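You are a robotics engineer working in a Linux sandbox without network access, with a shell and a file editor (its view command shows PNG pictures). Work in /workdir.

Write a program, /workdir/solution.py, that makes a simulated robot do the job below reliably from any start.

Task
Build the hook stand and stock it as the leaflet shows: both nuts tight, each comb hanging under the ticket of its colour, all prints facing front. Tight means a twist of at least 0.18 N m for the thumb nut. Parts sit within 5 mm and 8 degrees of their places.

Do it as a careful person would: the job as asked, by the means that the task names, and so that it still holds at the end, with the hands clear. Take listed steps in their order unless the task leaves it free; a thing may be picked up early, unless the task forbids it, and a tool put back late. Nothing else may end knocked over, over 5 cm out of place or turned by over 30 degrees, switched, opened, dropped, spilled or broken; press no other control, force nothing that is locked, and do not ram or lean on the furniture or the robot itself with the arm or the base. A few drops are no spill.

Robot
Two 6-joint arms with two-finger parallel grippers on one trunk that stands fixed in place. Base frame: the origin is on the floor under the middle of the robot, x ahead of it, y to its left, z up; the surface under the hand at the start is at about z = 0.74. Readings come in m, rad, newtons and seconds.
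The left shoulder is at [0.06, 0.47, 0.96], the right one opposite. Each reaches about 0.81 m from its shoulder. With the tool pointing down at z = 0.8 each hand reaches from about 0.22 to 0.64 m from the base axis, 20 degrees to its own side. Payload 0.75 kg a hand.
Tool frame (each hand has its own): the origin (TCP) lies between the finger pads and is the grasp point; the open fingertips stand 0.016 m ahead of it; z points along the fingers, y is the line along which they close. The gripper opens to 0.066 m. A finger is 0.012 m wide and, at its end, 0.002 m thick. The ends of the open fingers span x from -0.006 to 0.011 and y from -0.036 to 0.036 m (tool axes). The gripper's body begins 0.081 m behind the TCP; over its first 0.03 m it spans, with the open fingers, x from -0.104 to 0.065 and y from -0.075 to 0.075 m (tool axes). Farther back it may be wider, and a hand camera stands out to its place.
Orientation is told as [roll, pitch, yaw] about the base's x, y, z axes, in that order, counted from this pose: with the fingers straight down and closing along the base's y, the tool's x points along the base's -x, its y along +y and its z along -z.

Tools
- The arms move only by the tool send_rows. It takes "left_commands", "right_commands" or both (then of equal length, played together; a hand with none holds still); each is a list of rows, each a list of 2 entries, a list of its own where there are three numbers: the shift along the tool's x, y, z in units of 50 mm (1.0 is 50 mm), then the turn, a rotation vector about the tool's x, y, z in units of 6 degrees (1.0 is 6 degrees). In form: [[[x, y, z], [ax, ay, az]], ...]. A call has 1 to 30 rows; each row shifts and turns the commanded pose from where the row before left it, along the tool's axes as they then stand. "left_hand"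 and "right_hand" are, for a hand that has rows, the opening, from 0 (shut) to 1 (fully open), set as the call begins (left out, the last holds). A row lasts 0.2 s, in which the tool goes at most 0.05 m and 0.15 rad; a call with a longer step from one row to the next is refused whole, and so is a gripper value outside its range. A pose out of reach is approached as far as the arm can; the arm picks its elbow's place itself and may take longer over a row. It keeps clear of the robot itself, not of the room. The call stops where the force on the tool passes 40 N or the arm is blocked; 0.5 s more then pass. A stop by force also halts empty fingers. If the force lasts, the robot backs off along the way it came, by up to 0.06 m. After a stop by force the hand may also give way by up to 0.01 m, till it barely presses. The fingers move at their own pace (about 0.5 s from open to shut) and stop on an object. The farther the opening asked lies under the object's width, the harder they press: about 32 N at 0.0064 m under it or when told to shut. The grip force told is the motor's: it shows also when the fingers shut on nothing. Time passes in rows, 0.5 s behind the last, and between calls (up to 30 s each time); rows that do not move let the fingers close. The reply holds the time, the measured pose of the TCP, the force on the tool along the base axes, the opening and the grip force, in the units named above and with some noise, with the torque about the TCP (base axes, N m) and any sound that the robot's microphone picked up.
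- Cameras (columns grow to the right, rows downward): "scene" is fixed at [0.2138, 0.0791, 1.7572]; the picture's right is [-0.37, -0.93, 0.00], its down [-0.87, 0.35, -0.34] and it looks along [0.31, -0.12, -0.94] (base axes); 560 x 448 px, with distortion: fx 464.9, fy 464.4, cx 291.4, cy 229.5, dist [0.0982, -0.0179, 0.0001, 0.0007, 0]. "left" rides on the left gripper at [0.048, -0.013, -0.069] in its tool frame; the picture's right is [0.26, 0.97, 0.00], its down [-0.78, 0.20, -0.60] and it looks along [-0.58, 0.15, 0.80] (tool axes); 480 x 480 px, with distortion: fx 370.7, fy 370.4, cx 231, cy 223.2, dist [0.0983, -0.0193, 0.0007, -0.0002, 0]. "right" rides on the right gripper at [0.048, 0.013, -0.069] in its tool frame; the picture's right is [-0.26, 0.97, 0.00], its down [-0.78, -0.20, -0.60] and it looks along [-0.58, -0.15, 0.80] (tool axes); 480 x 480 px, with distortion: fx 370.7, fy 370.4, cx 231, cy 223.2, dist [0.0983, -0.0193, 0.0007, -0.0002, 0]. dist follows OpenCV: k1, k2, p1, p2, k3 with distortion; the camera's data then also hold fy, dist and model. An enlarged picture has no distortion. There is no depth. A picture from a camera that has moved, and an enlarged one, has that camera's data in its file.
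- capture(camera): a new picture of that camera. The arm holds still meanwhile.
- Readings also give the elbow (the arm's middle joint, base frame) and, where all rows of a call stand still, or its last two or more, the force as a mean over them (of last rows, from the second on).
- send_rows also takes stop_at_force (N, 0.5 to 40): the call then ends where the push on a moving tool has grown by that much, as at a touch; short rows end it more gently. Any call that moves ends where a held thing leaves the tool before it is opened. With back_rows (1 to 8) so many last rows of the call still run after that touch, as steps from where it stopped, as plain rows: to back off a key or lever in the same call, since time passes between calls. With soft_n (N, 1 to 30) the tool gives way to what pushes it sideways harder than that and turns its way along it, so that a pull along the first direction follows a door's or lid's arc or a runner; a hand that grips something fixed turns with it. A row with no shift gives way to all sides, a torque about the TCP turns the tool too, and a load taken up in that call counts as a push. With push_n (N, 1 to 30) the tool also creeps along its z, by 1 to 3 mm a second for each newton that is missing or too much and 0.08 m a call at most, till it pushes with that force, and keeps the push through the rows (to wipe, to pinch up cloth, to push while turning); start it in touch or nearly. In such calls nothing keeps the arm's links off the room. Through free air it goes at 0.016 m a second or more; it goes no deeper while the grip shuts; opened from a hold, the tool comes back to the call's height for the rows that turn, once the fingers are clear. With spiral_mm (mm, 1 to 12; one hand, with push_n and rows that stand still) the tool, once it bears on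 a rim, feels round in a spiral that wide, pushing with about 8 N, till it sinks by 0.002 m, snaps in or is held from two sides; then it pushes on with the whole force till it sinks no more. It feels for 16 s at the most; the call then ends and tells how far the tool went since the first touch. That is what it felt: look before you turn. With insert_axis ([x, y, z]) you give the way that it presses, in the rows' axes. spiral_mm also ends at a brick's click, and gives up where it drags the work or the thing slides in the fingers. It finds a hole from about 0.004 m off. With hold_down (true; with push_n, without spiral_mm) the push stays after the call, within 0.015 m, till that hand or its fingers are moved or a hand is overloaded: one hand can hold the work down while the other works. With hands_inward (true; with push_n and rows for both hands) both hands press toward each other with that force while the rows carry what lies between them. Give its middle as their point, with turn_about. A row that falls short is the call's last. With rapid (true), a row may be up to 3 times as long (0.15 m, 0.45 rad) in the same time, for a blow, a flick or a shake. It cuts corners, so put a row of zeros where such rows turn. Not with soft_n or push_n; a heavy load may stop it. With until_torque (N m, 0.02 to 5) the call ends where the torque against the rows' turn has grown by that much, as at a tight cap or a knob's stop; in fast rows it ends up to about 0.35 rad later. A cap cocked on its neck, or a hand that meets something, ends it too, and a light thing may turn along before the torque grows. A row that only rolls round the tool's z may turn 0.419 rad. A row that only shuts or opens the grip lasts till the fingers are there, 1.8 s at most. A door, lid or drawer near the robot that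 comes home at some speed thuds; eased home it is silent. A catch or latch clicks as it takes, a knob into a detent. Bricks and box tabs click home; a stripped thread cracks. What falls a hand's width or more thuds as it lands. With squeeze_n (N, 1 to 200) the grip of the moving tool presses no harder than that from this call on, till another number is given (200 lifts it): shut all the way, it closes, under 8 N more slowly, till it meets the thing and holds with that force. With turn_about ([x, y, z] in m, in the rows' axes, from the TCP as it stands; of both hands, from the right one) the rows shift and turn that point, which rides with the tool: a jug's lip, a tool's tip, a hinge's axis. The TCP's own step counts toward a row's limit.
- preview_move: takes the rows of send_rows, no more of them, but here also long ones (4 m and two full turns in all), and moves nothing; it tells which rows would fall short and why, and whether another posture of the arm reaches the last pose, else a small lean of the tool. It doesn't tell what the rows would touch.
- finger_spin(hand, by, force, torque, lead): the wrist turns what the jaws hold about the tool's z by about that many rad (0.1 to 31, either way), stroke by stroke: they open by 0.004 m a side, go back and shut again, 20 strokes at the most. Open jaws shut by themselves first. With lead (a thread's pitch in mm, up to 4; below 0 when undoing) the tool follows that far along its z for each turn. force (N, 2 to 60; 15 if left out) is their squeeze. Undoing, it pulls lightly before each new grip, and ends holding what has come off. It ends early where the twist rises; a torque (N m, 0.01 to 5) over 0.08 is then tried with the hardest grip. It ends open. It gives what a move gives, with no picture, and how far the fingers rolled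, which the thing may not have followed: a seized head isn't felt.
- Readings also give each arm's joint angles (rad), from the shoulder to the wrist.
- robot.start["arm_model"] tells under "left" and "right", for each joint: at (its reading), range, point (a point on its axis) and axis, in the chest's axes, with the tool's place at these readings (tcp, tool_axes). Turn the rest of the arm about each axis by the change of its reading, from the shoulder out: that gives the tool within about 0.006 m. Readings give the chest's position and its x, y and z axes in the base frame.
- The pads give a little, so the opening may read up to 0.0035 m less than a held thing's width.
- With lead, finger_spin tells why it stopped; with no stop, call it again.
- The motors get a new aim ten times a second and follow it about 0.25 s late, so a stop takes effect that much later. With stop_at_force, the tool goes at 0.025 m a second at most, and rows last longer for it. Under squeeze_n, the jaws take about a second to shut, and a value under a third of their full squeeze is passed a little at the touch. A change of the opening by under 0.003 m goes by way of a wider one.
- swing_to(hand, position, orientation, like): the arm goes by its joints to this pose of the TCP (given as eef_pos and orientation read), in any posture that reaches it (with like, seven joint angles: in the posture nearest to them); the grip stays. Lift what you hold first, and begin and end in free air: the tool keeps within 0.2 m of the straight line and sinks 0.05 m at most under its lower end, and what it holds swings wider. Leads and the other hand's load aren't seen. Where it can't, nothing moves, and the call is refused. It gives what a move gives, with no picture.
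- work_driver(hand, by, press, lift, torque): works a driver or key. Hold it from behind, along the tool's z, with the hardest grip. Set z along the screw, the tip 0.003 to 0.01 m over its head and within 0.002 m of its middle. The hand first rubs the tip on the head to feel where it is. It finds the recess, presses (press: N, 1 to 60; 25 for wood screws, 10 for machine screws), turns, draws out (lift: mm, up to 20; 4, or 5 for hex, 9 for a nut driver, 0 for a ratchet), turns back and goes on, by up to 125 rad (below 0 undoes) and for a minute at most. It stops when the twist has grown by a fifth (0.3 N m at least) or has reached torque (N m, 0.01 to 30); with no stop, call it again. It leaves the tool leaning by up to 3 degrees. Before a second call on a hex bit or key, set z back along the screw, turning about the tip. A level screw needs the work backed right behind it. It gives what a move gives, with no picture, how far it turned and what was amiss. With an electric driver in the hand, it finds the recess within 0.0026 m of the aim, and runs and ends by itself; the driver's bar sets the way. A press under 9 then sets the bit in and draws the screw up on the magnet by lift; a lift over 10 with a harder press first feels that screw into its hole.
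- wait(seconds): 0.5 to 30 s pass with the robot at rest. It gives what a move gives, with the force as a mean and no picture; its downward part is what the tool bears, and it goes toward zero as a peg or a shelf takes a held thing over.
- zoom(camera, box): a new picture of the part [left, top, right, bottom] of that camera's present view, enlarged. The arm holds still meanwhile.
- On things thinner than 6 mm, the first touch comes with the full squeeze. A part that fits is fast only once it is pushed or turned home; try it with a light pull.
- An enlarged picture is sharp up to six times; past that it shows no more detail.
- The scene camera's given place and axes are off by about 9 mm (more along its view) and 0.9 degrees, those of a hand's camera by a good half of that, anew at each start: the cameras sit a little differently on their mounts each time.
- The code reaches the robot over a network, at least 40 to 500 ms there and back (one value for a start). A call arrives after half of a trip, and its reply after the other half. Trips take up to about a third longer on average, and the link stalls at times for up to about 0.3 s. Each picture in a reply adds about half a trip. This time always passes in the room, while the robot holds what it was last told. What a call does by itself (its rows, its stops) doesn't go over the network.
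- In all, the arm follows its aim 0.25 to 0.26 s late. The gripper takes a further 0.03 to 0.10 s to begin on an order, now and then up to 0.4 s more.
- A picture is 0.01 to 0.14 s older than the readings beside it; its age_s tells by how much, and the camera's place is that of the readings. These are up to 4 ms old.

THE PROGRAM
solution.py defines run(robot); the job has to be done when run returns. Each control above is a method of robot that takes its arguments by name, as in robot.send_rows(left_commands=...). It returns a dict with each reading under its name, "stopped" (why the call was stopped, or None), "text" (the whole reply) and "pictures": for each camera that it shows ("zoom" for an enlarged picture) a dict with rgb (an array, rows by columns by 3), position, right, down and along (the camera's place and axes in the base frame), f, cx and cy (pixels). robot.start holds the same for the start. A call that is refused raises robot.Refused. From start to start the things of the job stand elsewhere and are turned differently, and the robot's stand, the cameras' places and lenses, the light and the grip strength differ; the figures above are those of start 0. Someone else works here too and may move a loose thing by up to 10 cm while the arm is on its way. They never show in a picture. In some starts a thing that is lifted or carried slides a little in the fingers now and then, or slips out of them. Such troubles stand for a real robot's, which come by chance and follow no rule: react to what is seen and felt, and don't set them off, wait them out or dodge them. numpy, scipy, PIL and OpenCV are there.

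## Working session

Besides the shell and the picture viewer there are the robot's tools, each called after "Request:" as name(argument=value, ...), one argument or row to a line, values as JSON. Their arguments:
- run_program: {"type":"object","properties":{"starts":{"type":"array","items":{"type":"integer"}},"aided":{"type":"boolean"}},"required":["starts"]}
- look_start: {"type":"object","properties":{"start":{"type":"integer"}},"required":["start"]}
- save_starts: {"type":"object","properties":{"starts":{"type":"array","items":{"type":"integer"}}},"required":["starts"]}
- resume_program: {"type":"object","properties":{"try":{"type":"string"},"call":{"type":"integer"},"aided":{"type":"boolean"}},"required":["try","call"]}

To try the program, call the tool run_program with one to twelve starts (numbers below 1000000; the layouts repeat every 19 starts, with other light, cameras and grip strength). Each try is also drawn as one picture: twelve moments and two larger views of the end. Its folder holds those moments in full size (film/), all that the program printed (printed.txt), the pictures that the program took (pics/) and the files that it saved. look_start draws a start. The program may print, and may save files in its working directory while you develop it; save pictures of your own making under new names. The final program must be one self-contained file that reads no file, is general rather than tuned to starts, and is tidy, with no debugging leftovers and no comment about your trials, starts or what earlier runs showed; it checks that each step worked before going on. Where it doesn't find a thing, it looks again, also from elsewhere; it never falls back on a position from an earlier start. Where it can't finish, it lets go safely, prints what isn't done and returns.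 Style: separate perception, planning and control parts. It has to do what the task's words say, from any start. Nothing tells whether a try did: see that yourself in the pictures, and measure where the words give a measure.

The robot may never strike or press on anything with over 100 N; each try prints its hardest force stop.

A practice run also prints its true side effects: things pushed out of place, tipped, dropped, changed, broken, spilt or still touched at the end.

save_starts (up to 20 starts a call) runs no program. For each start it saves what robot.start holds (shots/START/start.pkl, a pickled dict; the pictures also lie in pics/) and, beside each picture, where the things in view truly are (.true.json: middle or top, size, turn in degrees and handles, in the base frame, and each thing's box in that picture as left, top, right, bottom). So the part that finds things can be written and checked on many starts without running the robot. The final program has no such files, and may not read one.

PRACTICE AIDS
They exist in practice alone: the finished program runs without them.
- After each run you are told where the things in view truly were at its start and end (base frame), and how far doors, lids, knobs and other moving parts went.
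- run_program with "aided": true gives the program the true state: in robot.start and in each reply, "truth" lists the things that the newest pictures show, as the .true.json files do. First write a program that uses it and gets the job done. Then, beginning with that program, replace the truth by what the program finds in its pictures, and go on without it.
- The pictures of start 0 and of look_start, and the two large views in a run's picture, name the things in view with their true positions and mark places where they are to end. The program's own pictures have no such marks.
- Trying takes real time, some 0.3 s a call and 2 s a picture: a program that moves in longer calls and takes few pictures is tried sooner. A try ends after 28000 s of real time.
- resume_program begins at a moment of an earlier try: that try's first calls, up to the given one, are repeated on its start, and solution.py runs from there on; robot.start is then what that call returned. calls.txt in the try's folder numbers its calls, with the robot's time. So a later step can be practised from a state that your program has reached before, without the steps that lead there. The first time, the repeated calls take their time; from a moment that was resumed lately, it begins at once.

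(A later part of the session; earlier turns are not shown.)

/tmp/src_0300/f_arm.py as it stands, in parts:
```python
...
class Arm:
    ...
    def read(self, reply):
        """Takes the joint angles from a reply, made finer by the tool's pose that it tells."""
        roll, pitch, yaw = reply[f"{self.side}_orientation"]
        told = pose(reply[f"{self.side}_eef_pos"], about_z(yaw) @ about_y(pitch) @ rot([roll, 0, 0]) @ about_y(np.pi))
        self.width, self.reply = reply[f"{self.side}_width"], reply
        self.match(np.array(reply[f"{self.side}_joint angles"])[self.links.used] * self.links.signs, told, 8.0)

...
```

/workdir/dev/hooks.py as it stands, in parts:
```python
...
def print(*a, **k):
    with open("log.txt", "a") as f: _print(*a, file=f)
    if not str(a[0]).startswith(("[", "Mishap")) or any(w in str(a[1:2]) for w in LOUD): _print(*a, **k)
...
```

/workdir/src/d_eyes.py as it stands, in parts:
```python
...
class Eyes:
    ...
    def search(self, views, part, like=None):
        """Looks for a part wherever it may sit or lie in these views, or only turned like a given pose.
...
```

Request:
resume_program(
  try="047_start114",
  call=332,
  aided=true,
)

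```text
start 114: the program ran to its end; ended at 600 s after 64 calls; force stops 0; side effects: none; picture: runs/048_start114/film.png
truly, at the start (base frame, m): hook stand base middle [0.577, -0.003, 0.762], turned -97.0 degrees; upright middle [0.655, 0.245, 0.829], turned -90.0 degrees; upright middle [0.655, 0.305, 0.829], turned -90.0 degrees; dotted back panel middle [0.52, 0.38, 0.812], turned 0.0 degrees; hook bar middle [0.438, -0.027, 0.751], turned -88.0 degrees; display hook middle [0.434, -0.233, 0.779], turned -90.0 degrees; green comb middle [0.647, -0.335, 0.801], turned -90.0 degrees; green ticket middle [0.465, 0.24, 0.766], turned -90.0 degrees; display hook middle [0.434, -0.285, 0.779], turned -90.0 degrees; pink comb middle [0.567, -0.255, 0.801], turned -90.0 degrees; pink ticket middle [0.545, 0.24, 0.766], turned -90.0 degrees; display hook middle [0.434, -0.337, 0.779], turned -90.0 degrees; orange comb middle [0.647, -0.255, 0.801], turned -90.0 degrees; orange ticket middle [0.465, 0.31, 0.766], turned -90.0 degrees; display hook middle [0.434, -0.389, 0.779], turned -90.0 degrees; purple comb middle [0.567, -0.335, 0.801], turned -90.0 degrees
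truly, at the end (base frame, m): hook stand base middle [0.388, -0.004, 0.762], turned -90.0 degrees; upright middle [0.43, -0.154, 0.837], turned -180.0 degrees; upright middle [0.43, 0.146, 0.837], turned -180.0 degrees; dotted back panel middle [0.433, -0.004, 0.82], turned -90.0 degrees; hook bar middle [0.431, -0.003, 0.901], turned 90.0 degrees; display hook middle [0.434, -0.233, 0.779], turned -90.0 degrees; green comb middle [0.647, -0.335, 0.801], turned -90.0 degrees; green ticket middle [0.465, 0.24, 0.766], turned -90.0 degrees; display hook middle [0.434, -0.285, 0.779], turned -90.0 degrees; pink comb middle [0.567, -0.255, 0.801], turned -90.0 degrees; pink ticket middle [0.545, 0.24, 0.766], turned -90.0 degrees; display hook middle [0.434, -0.337, 0.779], turned -90.0 degrees; orange comb middle [0.647, -0.255, 0.801], turned -90.0 degrees; orange ticket middle [0.465, 0.31, 0.766], turned -90.0 degrees; display hook middle [0.434, -0.389, 0.779], turned -90.0 degrees; purple comb middle [0.567, -0.335, 0.801], turned -90.0 degrees
[337 512s 255r] TROUBLE Moved('the bar lies otherwise than thought') ['carry:2674', 'pick:2430', 'grip:2385', 'approach:2374']
halted at nut call 396
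real 363 cpu 44
```

```bash
cd /workdir; grep -v "step err\|  path\|  width" runs/048_start114/log.txt | head -24 | cut -c1-250; grep -n -A45 "TROUBLE" runs/047_start108/log.txt | head -0; awk '/CARRY nut/{c++} c>=3' runs/047_start108/log.txt | head -0; grep -n "CARRY\|TROUBLE" runs/047_start108/log.txt | cut -c1-150 | head -24
```

```text
[332 504s 245r]  route bar 2.11 0.3s
[332 504s 245r] CARRY bar right cost 2.11 width 20 open [29.8 37.8] from [ 520.7 -452.1  740.1   89.9    0.2] to [436.5   0.5 888.6   0.5   0.2] depth 31 z [-3.5  0.  -9.4] [-0.   3.4 -9.4] xz 0.3 strain 0.29 0.38
[334 512s 249r]   truth hook bar [ 564. -463.  751.] 0.0 0 moved 54
[335 512s 251r]   truth hook bar [ 582. -464.  751.] 0.0 0 moved 18
[335 512s 252r]  search1 bar 0.93 [ 584.5 -458.4  740.    90.     0. ] 1.6s
[337 512s 255r]   truth purple ticket [545. 310. 766.] -90.0 0 
[337 512s 255r]  look2 x1.0 001_right:0.64/362 002_zoom:0.77/412 | bar:0.64/500 | right hand [ 0.1 -1.4 -0.1 -0.  -0.  -0. ]; bar [ 8.  -0.7 -0.   0.1 -0.   0.1] 0.4s
[337 512s 255r] TROUBLE Moved('the bar lies otherwise than thought') ['carry:2674', 'pick:2430', 'grip:2385', 'approach:2374']
Mishap: the bar lies otherwise than thought.
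[337 512s 255r]  route bar 2.18 0.0s
[337 512s 255r] CARRY bar right cost 2.18 width 20 open [37.8 37.8] from [ 592.4 -459.   740.    90.     0.1] to [ 436.5    0.5  888.6 -179.5    0.2] depth 31 z [ 3.4  0.  -9.4] [-0.   3.4 -9.4] xz -0.3 strain 0.32 0.43
[339 517s 259r]  search3 bar 0.94 [ 593.  -459.2  740.    90.     0.1] 1.1s
[341 517s 261r]  look4 x1.0 004_right:0.60/294 005_zoom:0.81/396 | bar:0.68/500 | right hand [ 0.1 -1.2  0.5  0.   0.1 -0. ]; bar [-0.5  0.1  0.1 -0.1 -0.  -0. ] 0.5s
[345 523s 266r]  search5 bar 0.94 [ 592.9 -459.2  740.    90.     0. ] 1.9s
[347 523s 269r]  look6 x1.0 007_right:0.51/299 008_zoom:0.80/396 | bar:0.64/500 | right hand [-0.1 -0.2  0.2 -0.   0.  -0. ]; bar [-0.5  0.1  0.1 -0.   0.  -0. ] 0.4s
[352 532s 272r]   truth hook bar [ 579. -464.  769.] 0.0 1 moved 18
[354 538s 277r]   truth hook bar [ 528. -466.  917.] -1.0 1 moved 157
[355 544s 280r]   truth hook bar [429. -25. 998.] 90.0 1 moved 459
[356 545s 281r]   truth hook bar [429.  -5. 943.] 90.0 1 moved 59
[356 545s 288r]   lookout [ 45.1 255.8 181. ] 6.2s
[357 555s 293r]   truth hook bar [428.  -5. 939.] 90.0 1 moved 4
[363 555s 305r]  look7 x1.0 009_zoom:0.79/114 010_zoom:0.76/551 011_zoom:0.61/583 012_zoom:0.57/897 013_left:0.62/780 014_right:0.56/494 | bar:0.53/1235 base:0.73/966 | left hand [-1.2  0.7 -1.1 -0.   0.  -0. ]; right hand [ 0.2  0.6  0.3 -0.1 -0.2 -
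[363 555s 309r]  look8 x3.5 009_zoom:0.76/108 010_zoom:0.76/551 011_zoom:0.62/584 012_zoom:0.57/897 013_left:0.62/781 014_right:0.56/498 | bar:0.54/1235 | left hand [ 0.   0.1 -0.2 -0.  -0.  -0. ]; right hand [-0.2  0.1 -0.2 -0.  -0.  -0. ]; bar [ 0.
[363 555s 309r]   watch: s 39.8 off [-2.4 -0.5  2.5 -1.6 -0.5 -2.7] turn 1.1 spread [2.2 1.5 1.9 0.5 1.7 0.3]
28:[34 78s 122r] CARRY nut left cost 4.10 width 28 open [45.5 45.5] from [304.8 155.  740.   54.1   0. ] to [371.6 271.9 746.   88.9   0. ] depth 0 z 
56:[70 123s 166r] CARRY nut right cost 4.38 width 28 open [45.5 45.5] from [319.5 -43.5 740.   95.6   0. ] to [ 272.1 -221.2  740.    -1.1    0. ] dep
81:[107 177s 212r] CARRY bar right cost 9.28 width 20 open [37.8 29.8] from [402.   57.9 740.1 170.9   0.2] to [ 443.5 -407.6  740.   -91.1    0. ] de
195:[218 320s 346r] CARRY upright left cost 1.77 width 20 open [38. 38.] from [604.2 352.5 746.   -1.1   0. ] to [ 421.2 -121.8  753.8   -0.9    0.1] 
247:[260 380s 405r] CARRY upright left cost 0.10 width 20 open [38. 38.] from [603.1 292.5 746.   -1.1   0. ] to [424.4 177.8 756.   -0.8   0.3] depth
299:[299 428s 451r] CARRY panel left cost 0.14 width 3 open [21. 21.] from [470.7 430.  746.   88.9   0. ] to [422.7  27.3 754.6  -1.1   0.3] depth 18
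355:[356 498s 531r] CARRY bar right cost 2.65 width 20 open [29.8 37.8] from [ 445.5 -407.9  740.2  -90.9    0.1] to [423.   27.1 888.6 179.1   0.2] d
500:[496 668s 775r] CARRY nut left cost 0.57 width 28 open [45.5 45.5] from [373.7 270.2 746.2  88.3   0. ] to [425.2 178.2 906.9 180.    0.3] depth 1
741:[788 987s 1071r] TROUBLE Trouble('the nut does not go in') ['carry:2835', 'carry:2674', 'deliver:2657', 'insert:2556']
803:[853 1129s 1193r] CARRY nut right cost 0.90 width 28 open [45.5 45.5] from [ 273.6 -218.8  740.    -3.3    0. ] to [ 421.2 -122.1  909.7  -90.5   
877:[929 1291s 1341r] CARRY hook right cost 4.43 width 27 open [44.8 44.8] from [ 406.5 -285.8  786.1   -1.1    0. ] to [422.8  -5.7 909.4  -1.2   0.7
933:[973 1382s 1444r] CARRY hook left cost 2.72 width 27 open [44.8 44.8] from [424.3  -7.5 909.5  -0.8   0.9] to [426.2 128.  909.1  -0.9   0.7] dept
985:[1014 1467s 1526r] CARRY hook right cost 1.92 width 27 open [44.8 44.8] from [ 405.5 -337.8  786.1   -1.1    0. ] to [425.5  61.3 909.   -0.8   1.
1028:[1051 1535s 1596r] CARRY hook right cost 0.76 width 27 open [44.8 44.8] from [ 408.5 -181.9  786.1   -1.1    0. ] to [424.2  -7.5 909.   -0.7   0
1072:[1091 1595s 1661r] CARRY hook right cost 0.46 width 27 open [44.8 44.8] from [ 407.5 -233.9  786.1   -1.1    0. ] to [424.  -75.2 909.3  -0.7   0
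1112:[1127 1645s 1718r] CARRY green comb right cost 1.58 width 2 open [20.3 20.3] from [ 586.6 -287.3  746.    -1.1    1.5] to [377.4 128.5 800.1  -0.
1176:[1174 1713s 1784r] CARRY pink comb right cost 0.65 width 2 open [20.3 20.3] from [ 508.2 -205.8  746.    -1.1    1.5] to [375.   60.7 800.5  -0.7
1226:[1212 1770s 1844r] CARRY orange comb right cost 1.08 width 2 open [20.3 20.3] from [ 588.2 -207.3  746.    -1.1    1.5] to [373.2  -5.3 801.1  -1
1275:[1251 1828s 1905r] CARRY purple comb right cost 0.38 width 2 open [20.3 20.3] from [ 506.7 -285.8  746.    -1.1    1.5] to [370.6 -76.6 800.9  -1
1328:[1292 1891s 1961r] CARRY purple ticket left cost 0.93 width 3 open [20.8 20.8] from [494.3 359.6 746.   -1.1   0. ] to [424.7 -75.5 911.6  -1.5  
1368:[1333 1967s 2044r] CARRY orange ticket left cost 0.40 width 3 open [20.8 20.8] from [414.3 361.1 746.   -1.1   0. ] to [425.   -5.7 911.5  -0.7  
1412:[1367 2038s 2131r] CARRY pink ticket left cost 0.11 width 3 open [20.8 20.8] from [493.  289.6 746.   -1.1   0. ] to [424.8  62.5 911.   -0.6   0
1465:[1405 2105s 2209r] CARRY green ticket left cost 0.02 width 3 open [20.8 20.8] from [413.  291.1 746.   -1.1   0. ] to [425.8 128.6 910.8  -1.2   
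1510:[1442 2168s 2277r] CARRY sign left cost 0.62 width 4 open [22. 22.] from [333.7 327.7 746.   -1.1   0. ] to [319.1  29.3 757.1  -1.1  17.5] depth
```

```bash
cd /workdir; sed -n 500,600p runs/047_start108/log.txt | grep -v "  path\|  width" | cut -c1-290 | sed 's/lag.*F/F/'
```

```text
[496 668s 775r] CARRY nut left cost 0.57 width 28 open [45.5 45.5] from [373.7 270.2 746.2  88.3   0. ] to [425.2 178.2 906.9 180.    0.3] depth 11 z [ -0.   0. -10.] [  0.1   0.  -10. ] xz 0.0 strain 0.00 0.00
[500 694s 786r]  look80 x1.0 207_left:0.82/537 208_zoom:0.71/402 | nut:0.59/50 | left hand [-0.2  1.   0.8 -0.   0.  -0.1]; nut [0.2 0.8 0.1 0.  0.  0.6]; base [ 0.4 -0.2 -0.1 -0.  -0.   0.2] 0.8s
[502 698s 788r]    step err [ 3.8 -2.4  3.2] 0.5d F [-7.7  4.9  3.8] 
[503 699s 788r]    step err [ 2.  -1.3  1. ] 0.8d F [ 1.5 -0.7  4.2] 
[505 699s 791r]  look81 x1.0 209_left:0.81/466 210_zoom:0.72/397 | nut:0.55/60 | left hand [ 0.5  0.  -0.2  0.1  0.   0.1]; nut [ 0.3 -0.1  0.  -0.   0.  -1. ]; base [ 0.1 -0.   0.   0.   0.   0.1] 0.8s
[505 699s 792r]  look82 x3.5 209_left:0.81/466 210_zoom:0.72/397 | nut:0.55/60 | left hand [ 0. -0. -0.  0.  0.  0.]; nut [ 0.3 -0.1  0.  -0.   0.  -1. ]; base [ 0. -0.  0.  0.  0.  0.] 0.7s
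[506 702s 793r]    step err [-0.7  0.4 -1.2] 0.2d F [-4.6  3.5  4.3] 
[507 704s 793r]    step err [ 1.9 -2.2  0.7] 0.2d F [-5.7  3.   4.5] 
[508 705s 794r]    step err [ 0.5 -0.3  0.4] 0.3d F [ 1.9 -2.4  3.4] 
[512 714s 802r]   lookout [-181.3  -66.   240.8] 1.7s
[517 719s 811r]  look83 x1.0 211_zoom:0.50/376 212_zoom:0.79/550 213_right:0.80/730 214_left:0.81/517 | nut:0.79/88 upright:0.76/90 | left hand [-0.2 -0.9  0.1  0.   0.1  0. ]; right hand [ 0.4 -1.4  1.1  0.4 -0.   0. ]; nut [-0.5  0.2  0.3 -0.4  0.5 -0.6]; upright [ 0.4 -0.1  0.  -0.2  0.
[517 719s 811r]   watch: s 25.3 off [-1.9 -0.  -0. ] turn 1.8 spread [ 6.6  3.   6.9  7.   7.8 10.5]
[518 724s 813r]    step err [-0.2 -0.8 -2.2] 0.4d F [-11.8   9.9  -3.2] s 21.8 off [-0.2 -0.8  0.1]
[519 724s 814r]    step err [ 0.2 -0.7  2. ] 0.4d F [ 3.2 -2.6  3.9] s 21.5 off [ 0.2 -0.9  0. ]
[520 726s 815r]    step err [-0.5  0.7 -1.7] 0.4d F [ 1.7 -2.2  4.8] s 14.8 off [-0.5  0.6  0.1]
[521 726s 815r]    step err [-0.   0.1 -1.1] 0.5d F [-11.    8.1  -1.4] s 13.5 off [-0.1  0.2 -0.1]
[524 726s 821r]  look84 x1.0 215_zoom:0.52/362 216_zoom:0.77/470 217_left:0.76/549 | nut:0.66/84 upright:0.75/57 | left hand [ 0.  -0.1 -0.1  0.1  0.1 -0. ]; right hand [ 0.   0.6 -0.6 -0.  -0.1  0. ]; nut [-0.3  0.3  0.6 -0.7  0.1 -1.3]; upright [ 0.2  0.1  0.  -0.3  0.3 -0.4]; base [ 0.1
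[524 726s 821r]   watch: s 13.3 off [-0.7 -0.1 -0. ] turn 1.6 spread [ 6.7  3.6  7.9  7.4  7.8 11.8]
[525 730s 822r]    step err [-0.5 -0.   1.5] 0.2d F [12.4 -9.9  2.2] s 11.8 off [-0.6 -0.1 -0. ]
[526 731s 823r]    step err [ 0.8 -1.1  2.6] 0.8d F [ 6.1 -4.2 13.9] s 11.5 off [ 0.7 -1.1 -0.1]
[527 732s 824r]    step err [-0.2  0.1  6.1] 0.4d F [-2.9  1.4 10. ] s 11.5 off [-0.2 -0.1  0.1]
[529 734s 826r]    step err [-0.6 -0.4 -0.7] 0.4d F [ 0.2  0.1 -7.8] s 15.3 off [-1.  -0.   0.1]
[530 735s 826r]    step err [-0.3  0.3 -1.1] 0.4d F [10.6 -9.3  2.6] s 13.5 off [-1.   0.7 -0.1]
[531 736s 827r]    step err [-0.1  0.8 -0.6] 0.5d F [-9.4  7.9 -1.8] s 13.0 off [-0.7  1.4 -0.1]
[532 737s 828r]    step err [ 1.  -0.9  1.4] 0.9d F [2.2 0.6 9. ] s 11.5 off [ 0.4 -0.2 -0.1]
[533 738s 829r]    step err [ 0.6 -1.   3.1] 0.4d F [-10.1   9.4  -0.1] s 11.5 off [ 0.2 -0.6  0.1]
[534 739s 830r]    step err [ 1.6 -1.7  5.9] 1.2d F [ 8.6 -6.7 17.8] s 11.5 off [ 1.1 -1.5 -0.1]
[536 741s 832r]    step err [-0.5 -0.7 -0.3] 0.3d F [-11.4   9.2  -3.7] s 15.8 off [-0.3 -1.8 -0. ]
[537 742s 833r]    step err [-0.5 -0.6  1. ] 0.2d F [ 2.3 -2.6  4.2] s 15.5 off [-0.5 -1.8  0. ]
[538 743s 834r]    step err [-0.   1.1 -0.8] 0.3d F [-0.1 -1.1  3. ] s 12.8 off [-0.1 -0.1 -0. ]
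[539 744s 834r]    step err [ 0.8 -0.1  1.7] 0.4d F [ 4.5 -3.6  9.5] s 11.5 off [ 0.8 -1.  -0.1]
[540 745s 835r]    step err [ 0.9 -0.3  2.9] 0.5d F [ 2.6 -1.7  8.7] s 11.5 off [ 1.  -1.4 -0.1]
[541 746s 836r]    step err [ 2.1 -1.   5.9] 1.3d F [ 8.  -5.  18.1] s 11.5 off [ 2.3 -2.2 -0.1]
[543 748s 838r]    step err [ 0.   0.7 -0.1] 0.4d F [-11.8   8.9  -4. ] s 16.0 off [ 0.8  1.8 -0.1]
[544 749s 838r]    step err [-0.6  0.4 -1.7] 0.4d F [ 2.6 -1.3  3.7] s 12.8 off [0.2 1.6 0.1]
[545 750s 839r]    step err [-0.2 -0.  -0.1] 0.5d F [-11.7   9.1  -3.3] s 13.5 off [ 0.5  1.1 -0.1]
[546 751s 840r]    step err [ 0.7 -0.5  0.7] 0.4d F [ 2.3 -2.   8.6] s 11.3 off [ 1.5  0.5 -0. ]
[547 752s 841r]    step err [ 0.3 -0.1  3.1] 0.4d F [0.1 0.  5.2] s 11.3 off [1.2 0.8 0.1]
[548 753s 842r]    step err [ 2.  -1.4  6. ] 0.8d F [ 7.7 -5.2 17.2] s 11.3 off [ 2.8 -0.4  0. ]
[550 755s 843r]    step err [ 0.1 -0.4  1.1] 0.2d F [ 0.2  0.4 -7.1] s 17.0 off [-1.4 -0.6  0.1]
[551 756s 844r]    step err [-0.7  0.  -0.1] 0.2d F [-3.7  3.7  0.4] s 14.5 off [-2.2 -0.3 -0.1]
[552 757s 845r]    step err [-0.7  0.  -0.1] 0.3d F [-4.   3.   2.5] s 13.5 off [-2.3 -0.2 -0. ]
[553 758s 845r]    step err [ 0.1 -0.6  1. ] 0.2d F [ 2.3 -1.7  5.3] s 11.5 off [-1.5 -0.9  0. ]
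[554 759s 846r]    step err [ 1.  -1.3  2.9] 0.4d F [ 6.1 -4.  12. ] s 11.5 off [-0.5 -1.7 -0.1]
[555 760s 847r]    step err [ 0.5 -0.3  6. ] 0.8d F [12.  -8.8  5.2] s 11.5 off [-1.  -0.6  0. ]
[557 762s 848r]    step err [-0.   0.8 -0.1] 0.1d F [-12.8   8.7  -3.5] s 16.0 off [ 1.3 -0.1 -0.1]
[558 763s 849r]    step err [ 0.1  0.1 -0.8] 0.4d F [-10.8   8.5  -2.1] s 13.8 off [ 1.5 -0.6 -0.1]
[559 764s 850r]    step err [-0.2 -0.2 -0. ] 0.4d F [-2.7  2.8 -0.3] s 13.5 off [ 1.2 -1.1 -0.1]
[560 765s 850r]    step err [ 0.3 -0.6  1. ] 0.3d F [-3.3  1.8  5.9] s 11.5 off [ 1.6 -1.5  0. ]
[561 766s 851r]    step err [ 0.8 -0.5  3. ] 0.4d F [ 7.1 -5.3 11.4] s 11.5 off [ 2.2 -1.6 -0. ]
[562 767s 852r]    step err [ 1.7 -1.2  5.7] 0.8d F [ 7.3 -6.1 18.3] s 11.3 off [ 3.2 -2.2 -0.1]
[564 769s 854r]    step err [-0.   0.2 -0.7] 0.2d F [12.1 -9.4 -0.1] s 15.3 off [-0.4  2.   0.1]
[565 770s 854r]    step err [-0.4  0.8  0.2] 0.3d F [ 0.3 -1.   4.4] s 14.8 off [-0.8  2.7 -0. ]
[566 771s 855r]    step err [-0.3  0.9 -0.5] 0.6d F [-4.   3.9  1.4] s 13.0 off [-0.8  2.9 -0.1]
[567 772s 856r]    step err [-0.4  0.5  1.6] 0.3d F [13.  -9.2  2.7] s 11.5 off [-0.9  2.5  0.1]
[568 773s 856r]    step err [-0.2  0.4  2.9] 0.4d F [ 1.3 -0.3  8.8] s 11.5 off [-0.8  2.3 -0.1]
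[569 774s 857r]    step err [ 1.5 -0.6  5.6] 0.9d F [ 6.2 -2.7 18.9] s 11.0 off [0.9 1.3 0.1]
[571 776s 859r]    step err [-0.7 -0.1 -0.9] 0.2d F [-10.8   9.2  -3.4] s 15.0 off [-1.7 -1.9  0.1]
[572 777s 860r]    step err [-0.8 -0.3  0.2] 0.2d F [-6.   4.4  1. ] s 14.8 off [-1.9 -2.  -0. ]
[573 778s 860r]    step err [ 0.3 -0.7  0.8] 0.3d F [-1.2  1.   3.5] s 14.3 off [-0.8 -2.5  0.1]
[574 779s 861r]    step err [-0.2 -0.4  1.1] 0.2d F [ 4.1 -3.1  3.8] s 12.5 off [-1.1 -2.3 -0.1]
[575 780s 862r]    step err [ 0.8 -1.1  1.7] 0.4d F [-3.5  2.4  8. ] s 11.3 off [-0.2 -3.  -0. ]
[576 781s 863r]    step err [-0.3 -0.2  3.1] 0.7d F [12.8 -9.6  2.7] s 11.5 off [-1.2 -2.2 -0.1]
[577 782s 864r]    step err [ 1.9 -1.9  5.8] 0.9d F [-10.8   8.5   4.1] s 11.3 off [ 0.9 -3.8  0. ]
[581 783s 869r]  look85 x1.0 218_zoom:0.39/360 219_zoom:0.60/436 220_left:0.73/550 | nut:0.69/81 upright:0.66/57 | left hand [-0.5  0.1  0.1 -0.  -0.1 -0. ]; right hand [-0.4  0.2  0.2 -0.1  0.  -0. ]; nut [ 1.1 -0.4 -1.5  0.4  1.5  0.3]; upright [-0.1  0.2  0.   0.5  1.2 -0.5]; base [ 0.1
[581 783s 869r]   watch: s 13.3 off [-2.  -3.7  0.2] turn 3.4 spread [10.5  5.   8.1  7.4  7.9 11.7]
[582 786s 871r]    step err [-0.2  0.2 -1.5] 0.2d F [-11.9   9.7  -3.8] s 18.8 off [-0.1  0.2 -0. ]
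[586 786s 877r]  look86 x1.0 221_zoom:0.53/327 222_zoom:0.79/538 223_right:0.84/650 224_left:0.77/526 | nut:0.81/92 upright:0.68/90 | left hand [ 0.   0.5  0.2 -0.2  0.  -0.1]; right hand [ 0.1 -0.4  0.8  0.   0.1 -0. ]; nut [-0.1  0.1  0.3 -0.   0.1  0.6]; upright [-0.3 -0.4  0.  -0.9 -0.
[586 786s 877r]   watch: s 19.3 off [ 2.2 -0.8 -0.2] turn 0.8 spread [ 4.8  2.7  5.7  6.8  7.1 10.5]
[587 791s 879r]    step err [-0.4  0.1 -0.7] 0.3d F [ 12.5 -10.6   0.8] s 15.8 off [-0.4  0.1  0. ]
[588 792s 879r]    step err [-0.6  0.1 -1.1] 0.3d F [-1.9  0.7  2.9] s 13.3 off [-0.7  0.1  0.1]
[591 792s 883r]  look87 x1.0 225_zoom:0.62/342 226_zoom:0.78/477 227_left:0.77/531 | nut:0.76/78 upright:0.72/62 | left hand [-0.1  0.1  0.4 -0.1 -0.  -0. ]; right hand [-0.3  0.3  0.7 -0.  -0.  -0. ]; nut [ 0.1  0.  -0.1 -0.1  0.1 -0.6]; upright [ 0.1  0.2  0.   0.2 -0.5  0.3]; base [-0.2
[591 792s 883r]   watch: s 13.0 off [ 1.2  0.8 -0.2] turn 1.0 spread [ 7.   3.5  8.   7.   7.5 11.2]
[592 795s 886r]    step err [-0.1  0.5  0.9] 0.1d F [13.8 -9.9  1.9] s 13.0 off [ 0.1  0.6 -0.1]
[593 796s 887r]    step err [ 0.3 -0.5  2.5] 0.2d F [ 5.7 -5.2 13.1] s 12.5 off [ 0.2 -0.4 -0. ]
[594 797s 887r]    step err [ 1.6 -1.2  5.8] 0.8d F [ 8.9 -6.6 16.8] s 12.3 off [ 1.5 -1.3  0. ]
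[596 799s 889r]    step err [-0.2 -1.2  0.1] 0.5d F [-7.2  6.  -4.3] s 16.0 off [-0.8 -0.6  0.1]
[597 800s 890r]    step err [0.2 0.2 0.8] 0.5d F [ 6.8 -4.6  3.1] s 15.3 off [-0.4  0.5  0.1]
[598 801s 890r]    step err [ 0.3 -0.   1.4] 0.5d F [ 5.8 -5.3  3.1] s 15.0 off [-0.2  0.5 -0.1]
[599 802s 891r]    step err [ 0.7 -0.1  0.7] 0.5d F [-1.5  0.6  5.5] s 12.8 off [ 0.2  0.4 -0.1]
[600 803s 892r]    step err [ 1.5 -0.7  2.7] 0.6d F [ 9.3 -6.7 16.1] s 12.5 off [ 1.1 -0.2 -0. ]
[601 804s 893r]    step err [ 2.  -1.5  5.9] 1.0d F [ 8.5 -6.8 18.4] s 12.5 off [ 1.3 -1.  -0. ]
[603 806s 895r]    step err [-0.2 -0.8 -0.7] 0.4d F [-11.2   9.8  -2.9] s 15.3 off [ 0.1 -1.8  0.1]
[604 807s 895r]    step err [-0.3 -0.4  0.3] 0.3d F [ 4.7 -4.1  3.5] s 14.8 off [-0.2 -1.6  0.1]
[605 808s 896r]    step err [-0.6  0.2 -0.4] 0.4d F [ 5.4 -5.1  3. ] s 13.0 off [-0.6 -1.   0.1]
[606 809s 896r]    step err [ 1.2 -0.7  2.4] 0.3d F [ 0.3 -0.5 11.7] s 12.5 off [ 1.1 -1.7 -0.1]
[607 810s 897r]    step err [ 1.6 -0.7  5.9] 0.7d F [ 7.9 -7.6 15.8] s 12.5 off [ 1.7 -2.  -0.1]
[609 812s 899r]    step err [ 0.7  0.3 -0.8] 0.3d F [ 0.1 -0.7 -7.6] s 15.3 off [ 1.6  1.3 -0.1]
[610 813s 900r]    step err [ 0.3  0.2 -0.1] 0.2d F [10.  -8.1  2.3] s 14.5 off [ 1.3  1.3 -0.1]
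[611 814s 900r]    step err [ 0.  -0.1  0.7] 0.2d F [ 6.3 -5.   2. ] s 14.3 off [ 0.9  1.  -0.1]
[612 814s 901r]    step err [0.3 0.  1.4] 0.3d F [-4.8  3.8  3.7] s 12.5 off [1.1 1.  0.1]
[613 815s 902r]    step err [0.3 0.  3. ] 0.3d F [-2.2  2.7  8.1] s 12.5 off [ 1.1  1.  -0. ]
[614 816s 903r]    step err [ 2.1 -1.2  5.9] 0.9d F [ 7.7 -6.8 18.8] s 12.5 off [ 2.8 -0.2 -0.2]
[616 818s 904r]    step err [-0.4 -0.4 -0.8] 0.2d F [-0.6 -0.2 -6.6] s 15.3 off [-1.9 -0.6 -0.1]
[617 819s 905r]    step err [-0.7 -0.1 -1.5] 0.1d F [11.  -9.2  1.4] s 13.0 off [-2.2 -0.4 -0. ]
[618 820s 906r]    step err [ 0.1  0.8 -0.5] 0.1d F [-2.9  2.4 -5. ] s 13.0 off [-1.5  0.5 -0. ]
[619 821s 906r]    step err [ 0.9 -0.4  2.5] 0.3d F [ 2.3 -1.4 10.3] s 12.5 off [-0.7 -0.5 -0. ]
```

```bash
cd /workdir; sed -n 600,876p runs/047_start108/log.txt | grep -v "  path\|  width\|step err" | cut -c1-250 | sed 's/lag.*F/F/' | head -60; sed -n 742,775p runs/047_start108/log.txt | grep "step err" | sed 's/lag.*F/F/'
```

```text
[644 843s 930r]  look88 x1.0 228_zoom:0.59/350 229_zoom:0.70/485 230_left:0.79/536 | nut:0.76/77 upright:0.78/57 | left hand [ 0.2 -0.1 -0.3  0.   0.   0. ]; right hand [-2.  -1.1  1.7  0.  -0.1 -0. ]; nut [ 0.7 -0.1 -1.  -0.   3.2  0.7]; upright [ 0
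[644 843s 930r]   watch: s 12.8 off [ 1.6 -2.5  0. ] turn 3.8 spread [ 4.4  3.   7.8  7.   7.3 11.3]
[645 847s 934r]   lookout [-195.4    0.    52.6] 1.6s
[651 853s 943r]  look89 x1.0 231_zoom:0.57/503 232_zoom:0.70/404 233_right:0.80/589 234_left:0.81/507 | nut:0.80/118 upright:0.81/169 | left hand [-0.2 -0.3 -0.1 -0.  -0.   0. ]; right hand [-3.1 -0.6  2.   0.  -0.5  0.1]; nut [-0.7 -0.2  0.8  1.8 -1
[651 853s 943r]   watch: s 16.5 off [ 4.2  1.6 -0.1] turn 6.2 spread [ 2.5  1.4  1.3  3.8  5.4 10.8]
[655 857s 949r]  look90 x1.0 235_zoom:0.59/519 236_zoom:0.74/428 237_left:0.77/556 | nut:0.70/98 upright:0.74/94 | left hand [ 0.3  0.1  0.  -0.   0.1  0. ]; right hand [-0.7 -0.2  0.7  0.   0.4  0.1]; nut [-0.1 -0.2  0.3  1.1  0.6 -0.7]; upright [ 0
[655 857s 949r]   watch: s 11.8 off [4.4 1.1 0. ] turn 1.1 spread [ 8.1  2.   2.4  5.1  6.1 13.2]
[713 912s 999r]  look91 x1.0 238_zoom:0.63/503 239_zoom:0.77/481 240_left:0.83/538 | nut:0.71/101 upright:0.82/91 | left hand [-0.4  0.1  0.1 -0.  -0.  -0. ]; right hand [0.  0.1 0.4 0.  0.2 0.1]; nut [-0.  -0.1 -0.3  0.7  0.1  0.1]; upright [-0.1  0
[713 912s 999r]   watch: s 12.0 off [ 0.  -1.5 -0.1] turn 1.6 spread [ 9.6  1.6  2.7  4.8  6.3 12.9]
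[718 916s 1006r]  look92 x1.0 241_zoom:0.57/509 242_zoom:0.59/413 243_right:0.78/622 244_left:0.82/521 | nut:0.77/112 upright:0.79/162 | left hand [-0.   0.   0.5 -0.  -0.1  0. ]; right hand [ 0.5  0.  -0.3 -0.1 -0.5 -0.1]; nut [ 0.2  0.1 -0.2 -0.6  
[718 916s 1006r]   watch: s 20.0 off [ 0.5 -0.8 -0.1] turn 0.6 spread [ 7.7  1.4  1.8  4.   6.8 11.8]
[723 921s 1012r]  look93 x1.0 245_zoom:0.55/502 246_zoom:0.76/431 247_left:0.81/523 | nut:0.72/98 upright:0.77/85 | left hand [ 0.2 -0.3 -0.1  0.   0.1  0. ]; right hand [-0.5  0.1  0.1  0.   0.3  0. ]; nut [-0.2 -0.2  0.2  0.8 -0.1 -0.1]; upright [ 
[723 921s 1012r]   watch: s 12.3 off [ 0.3  0.8 -0.1] turn 0.7 spread [10.1  1.7  2.9  4.8  6.3 13.2]
[787 983s 1069r]  look94 x1.0 248_zoom:0.54/510 249_zoom:0.63/444 250_left:0.79/546 | nut:0.71/100 upright:0.79/85 | left hand [-0.2  0.1 -0.   0.  -0.1 -0. ]; right hand [ 0.1 -0.   0.7 -0.   0.4 -0.1]; nut [ 0.   0.3 -0.3 -1.5 -0.1 -9.9]; upright [
[787 983s 1069r]   watch: s 12.0 off [ 0.2 -1.3  0.1] turn 10.2 spread [ 9.   1.4  2.3  4.6  6.4 13.7]
[788 987s 1071r] TROUBLE Trouble('the nut does not go in') ['carry:2835', 'carry:2674', 'deliver:2657', 'insert:2556']
Mishap: the nut does not go in.
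[790 988s 1075r]  search95 base 0.67 [380.4  28.5 740.1  -1.    0. ] 1.8s
[791 991s 1079r]   lookout False 1.5s
[795 991s 1084r]  look96 x1.0 252_zoom:0.53/539 253_zoom:0.55/392 254_right:0.78/637 255_left:0.84/448 | nut:0.83/115 upright:0.77/173 | left hand [-0.2  0.1  0.3 -0.1 -0.  -0. ]; right hand [ 0.4 -0.3 -0.3  0.  -0.5  0. ]; nut [ 0.   0.  -0.1  0.2 -
[795 991s 1084r]   watch: s 30.8 off [-2.6 -1.   2.8] turn 9.8 spread [ 2.6  1.3  1.2  3.4  6.6 11.9]
[802 1000s 1093r]  look97 x1.0 256_zoom:0.54/528 257_zoom:0.72/425 258_left:0.77/554 | nut:0.73/95 upright:0.70/97 | left hand [-0.  -0.2  0.  -0.   0.   0. ]; right hand [-0.4  0.3  0.1 -0.   0.3 -0.1]; nut [ 0.1  0.   0.2 -0.2  1.1 -0.8]; upright [
[802 1000s 1093r]   watch: s 13.5 off [2.5 0.1 0.1] turn 1.8 spread [ 7.6  1.7  1.9  4.2  6.7 13.1]
[813 1025s 1116r]   roll -2.35 -> 2.69 of 2.70 {'until_torque': 0.15} False 0.01
[815 1029s 1119r]   roll 2.70 -> -2.68 of -2.70 {} False -0.01
[817 1037s 1126r]   roll -2.69 -> 2.69 of 2.70 {'until_torque': 0.1} False 0.05
[819 1042s 1128r]   roll 2.70 -> -2.69 of -2.70 {} False 0.01
[821 1051s 1135r]   roll -2.70 -> 2.69 of 2.70 {'until_torque': 0.1} False 0.07
[823 1056s 1138r]   roll 2.69 -> -2.69 of -2.70 {} False -0.02
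[825 1065s 1146r]   roll -2.70 -> 2.69 of 2.70 {'until_torque': 0.1} False 0.03
[827 1070s 1148r]   roll 2.70 -> -2.69 of -2.70 {} False 0.01
[828 1071s 1149r]   truth hook bar [430.  26. 901.] -90.0 0 moved 2
[829 1079s 1155r]   roll -2.70 -> 2.69 of 2.70 {'until_torque': 0.1} False 0.06
[831 1084s 1158r]   roll 2.70 -> -2.69 of -2.70 {} False 0.01
[833 1093s 1165r]   roll -2.70 -> 2.69 of 2.70 {'until_torque': 0.1} False 0.01
[835 1098s 1167r]   roll 2.70 -> -2.69 of -2.70 {} False -0.02
[837 1105s 1173r]   roll -2.70 -> 2.68 of 2.70 {'until_torque': 0.1} False 0.08
[839 1109s 1175r]   roll 2.69 -> -2.69 of -2.70 {} False 0.0
[841 1112s 1177r]   truth hook bar [432.  27. 901.] -89.0 1 moved 2
[841 1112s 1177r]   roll -2.70 -> -2.47 of 2.70 {'until_torque': 0.1} True -0.15
[843 1114s 1179r]   roll -2.49 -> -2.03 of -2.00 {} False -0.02
[845 1121s 1184r]   truth hook bar [430.  27. 901.] -90.0 0 moved 2
[845 1121s 1184r]   roll -2.02 -> -1.57 of -0.90 {'until_torque': 0.28} True -0.07
[847 1124s 1186r] CHECKPOINT 847 
[848 1124s 1188r]  search98 base 0.69 [380.2  28.7 740.2  -1.    0.2] 1.5s
[853 1129s 1193r] CHECKPOINT 853 
[853 1129s 1193r]  route nut 0.9 0.1s
[853 1129s 1193r] CARRY nut right cost 0.90 width 28 open [45.5 45.5] from [ 273.6 -218.8  740.    -3.3    0. ] to [ 421.2 -122.1  909.7  -90.5    0.2] depth 11 z [  0.   0. -10.] [ -0.  -0. -10.] xz 0.0 strain 0.01 0.17
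[856 1137s 1198r]  look99 x1.0 264_right:0.92/104 265_zoom:0.66/163 | nut:0.83/42 | right hand [-1.6  0.7 -2.   0.1  0.1  0.1]; nut [ 0.1  1.9  0.1 -0.  -0.   3.7]; base [ 1.2  0.6  0.  -0.  -0.   0.1] 0.2s
[861 1141s 1201r]  look100 x1.0 266_right:0.91/132 267_zoom:0.64/182 | nut:0.80/57 | right hand [-0.1  0.  -0.3 -0.   0.1  0. ]; nut [ 0.  -0.1  0.   0.  -0.  -0.6]; base [ 0.1 -0.   0.  -0.  -0.  -0. ] 0.3s
[868 1154s 1211r]   lookout [-181.2   66.   240.8] 2.0s
[874 1163s 1222r]  look101 x1.0 268_zoom:0.42/447 269_zoom:0.57/616 270_left:0.74/930 271_right:0.71/778 | nut:0.90/88 upright:0.56/94 | left hand [-0.7 -0.9  1.   0.1  0.3 -0. ]; right hand [-1.5  0.6  0.6 -0.1 -0.   0. ]; nut [-0.5 -0.1  0.8  0.4  
[874 1163s 1222r]   watch: s 26.5 off [3.2 3.6 0. ] turn 2.3 spread [2.  1.8 3.2 6.2 6.4 9.9]
[881 1171s 1231r]  look102 x1.0 272_zoom:0.47/475 273_zoom:0.67/612 274_right:0.71/772 | nut:0.77/84 upright:0.59/56 | left hand [-0.2 -0.2  0.9  0.1  0.  -0. ]; right hand [-0.3  0.2  0.6 -0.  -0.   0. ]; nut [ 0.1 -0.  -0.1  0.1  0.2  0. ]; upright
[881 1171s 1231r]   watch: s 14.8 off [ 1.  -0.4  0. ] turn 0.7 spread [ 5.8  3.3  7.6  6.5  7.  10.2]
[889 1189s 1245r]   roll -0.87 -> 2.69 of 2.70 {'until_torque': 0.15} False 0.09
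[891 1193s 1247r]   roll 2.69 -> -2.69 of -2.70 {} False -0.02
[894 1201s 1253r]   roll -2.67 -> 2.68 of 2.70 {'until_torque': 0.1} False 0.01
[896 1205s 1255r]   roll 2.69 -> -2.69 of -2.70 {} False 0.04
[899 1214s 1261r]   roll -2.70 -> 2.68 of 2.70 {'until_torque': 0.1} False 0.09
[796 998s 1086r]    step err [ 0.7 -0.9 -0.4] 0.4d F [-5.2  4.2  0.1] s 23.8 off [ 0.7 -0.9 -0.1]
[797 999s 1087r]    step err [-0.7  0.6  0.7] 0.3d F [ 5.  -4.3  4. ] s 20.3 off [-0.5  0.4 -0.1]
[798 1000s 1088r]    step err [-0.4 -0.  -1.5] 0.3d F [0.3 0.1 2.4] s 15.0 off [-0.5  0.1 -0.1]
[799 1000s 1088r]    step err [-0.3  0.3 -1.3] 0.3d F [-10.7   8.8  -2.8] s 13.3 off [-0.4  0.3 -0.1]
[803 1004s 1095r]    step err [-0.3  1.1 -0.3] 0.3d F [ 13.5 -10.3   0.6] s 12.3 off [-0.3  1.1 -0. ]
[804 1005s 1095r]    step err [ 0.6 -0.1  0.8] 0.1d F [-9.9  9.7 -1.9] s 12.0 off [0.5 0.1 0.1]
[805 1006s 1096r]    step err [ 1.  -0.5  2.5] 0.5d F [ 4.9 -3.8 12.2] s 11.5 off [ 1.1 -0.4 -0. ]
[806 1007s 1097r]    step err [0.2 0.5 1.4] 0.5d F [ 3.4 -2.6 10.2] s 6.8 off [0.4 0.4 0.1]
[807 1008s 1098r]    step err [ 0.4 -0.2  2.8] 0.1d F [ 4.2 -3.5 12.3] s 6.8 off [ 0.8  0.2 -0.1]
[808 1009s 1099r]    step err [ 1.1 -0.9  5.8] 0.5d F [ 8.2 -7.  18.5] s 6.5 off [ 2.1 -0.7 -0.1]
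```

```bash
cd /workdir; cat > /tmp/w/n1.py <<'E'
import re,glob,sys
for f in sorted(glob.glob('/workdir/runs/04[3-9]*/log.txt'))+sorted(glob.glob('/workdir/runs/05*/log.txt')):
    L=open(f).read().splitlines(); on=False
    for l in L:
        if 'CARRY' in l:
            on='CARRY nut' in l and 'depth 11' in l
            if on: c0=int(l[1:].split()[0]); arm=l.split()[5]; rec=[]; W=[]
        elif on and 'step err' in l and ' s ' in l:
            m=re.search(r'step err \[(.*?)\].* s ([\d.-]+) off \[(.*?)\]',l); rec.append((float(m.group(1).split()[2]),float(m.group(2)),m.group(3).split()[:2]))
        elif on and 'watch:' in l: W.append(re.search(r'spread \[(.*?)\]',l).group(1).split()[0])
        elif on and ' roll ' in l:
            k=next((i for i,r in enumerate(rec) if r[1]<9.5),None)
            print(f.split('/')[3],arm,int(l[1:].split()[0])-c0,'presses',sum(r[0]>4.5 and r[1]>9.5 for r in rec),'before',rec[k-1] if k else None,'in',rec[k] if k else None,'sx',W[-2:]); on=False
E
python3 /tmp/w/n1.py; sed -n 645,740p runs/047_start108/log.txt | grep "step err\|watch" | sed 's/lag.*F.*\] s/s/' | awk '{ if ($0 ~ /watch/ || $0 ~ /s 1[12]\./) print }' | cut -c1-90 | head -70
```

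```text
044_start104 left 37 presses 0 before (-0.2, 10.3, ['1.5', '-0.6']) in (-1.2, 6.0, ['-0.2', '-0.6']) sx ['1.3', '1.8']
044_start109 left 35 presses 0 before (0.3, 10.0, ['-0.', '-0.3']) in (0.1, 7.0, ['-0.', '-0.3']) sx ['1.4', '1.8']
044_start109 right 135 presses 13 before (1.4, 11.8, ['1.', '-0.7']) in (-0.2, 8.5, ['0.9', '-0.2']) sx ['2.8', '2.9']
044_start137 left 42 presses 0 before (1.0, 13.0, ['0.', '-0.7']) in (-1.4, 8.5, ['-0.5', '-0.2']) sx ['6.9', '6.6']
045_start112 left 40 presses 0 before (-1.1, 10.3, ['-0.3', '0.2']) in (0.2, 7.5, ['0.4', '0.1']) sx ['5.3', '6.']
045_start112 right 37 presses 0 before (1.3, 11.8, ['0.4', '1.1']) in (-0.7, 8.0, ['-0.4', '0.']) sx ['3.6', '4.5']
045_start120 left 208 presses 23 before (-0.6, 11.0, ['-1.1', '-1.4']) in (-0.4, 7.5, ['-1.', '-2.1']) sx ['3.8', '20.6']
045_start120 right 35 presses 0 before (-3.0, 9.8, ['-0.2', '-0.2']) in (0.8, 7.5, ['-0.', '0.1']) sx ['5.3', '5.5']
045_start137 left 53 presses 2 before (-0.2, 13.3, ['0.1', '-0.6']) in (-1.6, 8.8, ['-0.2', '-0.7']) sx ['6.8', '28.4']
045_start137 right 141 presses 12 before (-1.8, 12.8, ['-1.5', '0.2']) in (-3.5, 8.0, ['-1.7', '-1.3']) sx ['2.5', '2.4']
045_start34 left 108 presses 8 before (1.9, 11.0, ['0.2', '-0.6']) in (0.8, 8.8, ['0.5', '-0.6']) sx ['2.8', '2.8']
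045_start34 right 46 presses 1 before (-0.4, 13.0, ['-0.9', '0.6']) in (-1.4, 8.8, ['-0.2', '0.7']) sx ['4.1', '4.6']
047_start106 left 66 presses 4 before (-2.0, 11.5, ['-1.5', '0.2']) in (-0.5, 8.0, ['-1.3', '-0.2']) sx ['4.3', '3.7']
047_start106 right 41 presses 0 before (-0.5, 13.0, ['0.7', '-0.']) in (-2.2, 7.8, ['0.4', '-0.2']) sx ['2.7', '2.4']
047_start108 left 317 presses 32 before (2.5, 11.5, ['1.1', '-0.4']) in (1.4, 6.8, ['0.4', '0.4']) sx ['2.6', '7.6']
047_start108 right 36 presses 0 before (-1.4, 11.3, ['-0.', '-0.5']) in (-1.0, 7.3, ['0.1', '-0.4']) sx ['2.', '5.8']
047_start116 left 41 presses 0 before (0.7, 12.0, ['0.1', '-0.2']) in (-0.2, 8.8, ['-0.7', '0.2']) sx ['6.9', '6.5']
047_start116 right 55 presses 4 before None in None sx ['2.2', '2.2']
[674 878s 965r]    step err [ 1.2 -1.   2.2] 0.3d s 11.0 off [ 1.3 -2.  -0.1]
[675 879s 966r]    step err [ 1.7 -1.1  6. ] 0.4d s 11.0 off [ 1.9 -2.2  0. ]
[679 883s 969r]    step err [-0.1  0.1 -2.2] 0.2d s 11.3 off [0.6 1.1 0.1]
[680 884s 969r]    step err [ 0.8 -0.4  2.9] 0.2d s 11.3 off [ 1.7  0.6 -0. ]
[681 885s 970r]    step err [ 1.7 -1.1  5.7] 0.7d s 11.0 off [ 2.8 -0.2 -0. ]
[686 890s 975r]    step err [ 0.2 -0.4  1.1] 0.2d s 11.3 off [-1.1 -0.7  0.1]
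[687 891s 975r]    step err [ 1.1 -0.6  2.9] 0.4d s 11.0 off [-0.2 -0.9  0.1]
[688 892s 976r]    step err [ 2. -1.  6.] 0.8d s 11.0 off [ 0.9 -1.3 -0. ]
[692 896s 980r]    step err [-0.4  0.2 -0.8] 0.2d s 12.8 off [ 1.1 -0.8 -0. ]
[700 903s 986r]    step err [-0.1 -0.9  0.7] 0.1d s 11.3 off [-0.5  0.9 -0. ]
[701 904s 987r]    step err [ 0.4 -0.6  2.9] 0.4d s 11.0 off [0.  1.  0.1]
[702 905s 988r]    step err [ 1.8 -1.2  6. ] 0.9d s 11.0 off [ 1.6  0.5 -0. ]
[705 908s 991r]    step err [-1.1 -0.  -2.5] 0.2d s 12.0 off [-2.1 -1.8 -0.1]
[707 910s 992r]    step err [0.7 0.3 0.5] 0.3d s 11.0 off [-0.2 -1.4  0. ]
[708 911s 993r]    step err [0.3 0.4 3. ] 0.3d s 11.0 off [-0.4 -1.3  0. ]
[713 912s 999r]   watch: s 12.0 off [ 0.  -1.5 -0.1] turn 1.6 spread [ 9.6  1.6  2.7  4.8 
[718 916s 1006r]   watch: s 20.0 off [ 0.5 -0.8 -0.1] turn 0.6 spread [ 7.7  1.4  1.8  4. 
[723 921s 1012r]   watch: s 12.3 off [ 0.3  0.8 -0.1] turn 0.7 spread [10.1  1.7  2.9  4.8
[724 924s 1014r]    step err [0.6 0.4 0.7] 0.3d s 12.0 off [ 0.6  0.6 -0. ]
[725 925s 1015r]    step err [0.6 0.5 0.7] 0.2d s 12.0 off [ 0.7  0.6 -0. ]
[726 926s 1016r]    step err [0.4 0.5 0.7] 0.3d s 12.0 off [ 0.6  0.6 -0. ]
[732 932s 1020r]    step err [-0.2 -0.1  1.3] 0.3d s 12.8 off [-0.1 -0.2  0.1]
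[733 933s 1021r]    step err [ 1.4 -0.7  1.8] 0.4d s 11.5 off [ 1.4 -0.7  0.1]
[734 934s 1023r]    step err [ 0.7 -0.2  3.4] 0.8d s 11.8 off [ 0.7 -0.2  0.1]
[735 935s 1024r]    step err [ 2.1 -1.2  6.2] 1.0d s 12.0 off [ 2.4 -1.3 -0.1]
[739 939s 1027r]    step err [-1.1  0.1 -1.2] 0.2d s 12.3 off [-1.6  0.5  0. ]
[740 940s 1028r]    step err [-0.1  0.4  2.5] 0.4d s 11.8 off [-0.8  0.9  0. ]
[741 941s 1029r]    step err [ 1.3 -0.7  5.7] 0.8d s 11.5 off [ 0.9 -0.1 -0. ]
[746 946s 1033r]    step err [-0.  0.  0.] 0.3d s 11.8 off [ 0.1 -1.   0. ]
[747 947s 1033r]    step err [0.  0.1 2.9] 0.3d s 11.8 off [ 0.2 -0.9 -0.1]
[748 948s 1034r]    step err [ 1.6 -0.8  5.7] 0.7d s 11.5 off [ 1.8 -1.9 -0. ]
[753 952s 1038r]    step err [ 0.6 -0.1  1.2] 0.3d s 11.8 off [ 1.6  1.  -0.1]
[754 953s 1039r]    step err [1.1 0.1 2.8] 0.3d s 11.5 off [2.1 1.1 0.1]
[755 954s 1040r]    step err [ 2.1 -1.1  5.9] 0.8d s 11.3 off [ 3.3 -0.1  0.2]
[759 958s 1044r]    step err [-1.2  0.3 -0.9] 0.4d s 12.8 off [-2.7 -0.2 -0.1]
[760 959s 1045r]    step err [0.5 0.1 2. ] 0.2d s 11.8 off [-1.2 -0.2 -0. ]
[761 960s 1046r]    step err [0.2 0.1 3. ] 0.2d s 11.8 off [-1.1 -0.1 -0. ]
[762 961s 1047r]    step err [ 0.8 -0.8  5.9] 0.2d s 11.5 off [-0.4 -1.1  0.1]
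[767 966s 1051r]    step err [-0.6 -0.1  1.6] 0.4d s 11.5 off [ 0.7 -1.1  0.1]
[768 967s 1051r]    step err [ 0.1 -0.7  2.9] 0.3d s 11.3 off [ 1.4 -1.7  0.2]
[769 968s 1052r]    step err [ 1.6 -1.2  6.1] 0.8d s 11.3 off [ 3.1 -2.3  0.1]
[774 973s 1056r]    step err [-0.4  0.6  1.6] 0.3d s 12.0 off [-0.5  2.3  0.1]
[775 974s 1057r]    step err [0.8 0.2 2.5] 0.4d s 11.5 off [ 0.4  2.1 -0. ]
[776 975s 1058r]    step err [ 2.  -0.9  6.1] 0.7d s 11.5 off [1.8 1.  0. ]
[780 979s 1061r]    step err [-0.6  0.4 -1. ] 0.3d s 12.5 off [-1.7 -1.3  0. ]
[781 980s 1062r]    step err [ 0.4 -0.2  2. ] 0.1d s 11.5 off [-0.6 -1.9  0. ]
[782 981s 1062r]    step err [ 0.4 -0.1  2.9] 0.1d s 11.5 off [-0.4 -1.9 -0.1]
[783 982s 1063r]    step err [ 1.4 -1.   6.1] 0.4d s 11.5 off [ 0.7 -2.8  0.1]
[787 983s 1069r]   watch: s 12.0 off [ 0.2 -1.3  0.1] turn 10.2 spread [ 9.   1.4  2.3  4.
```

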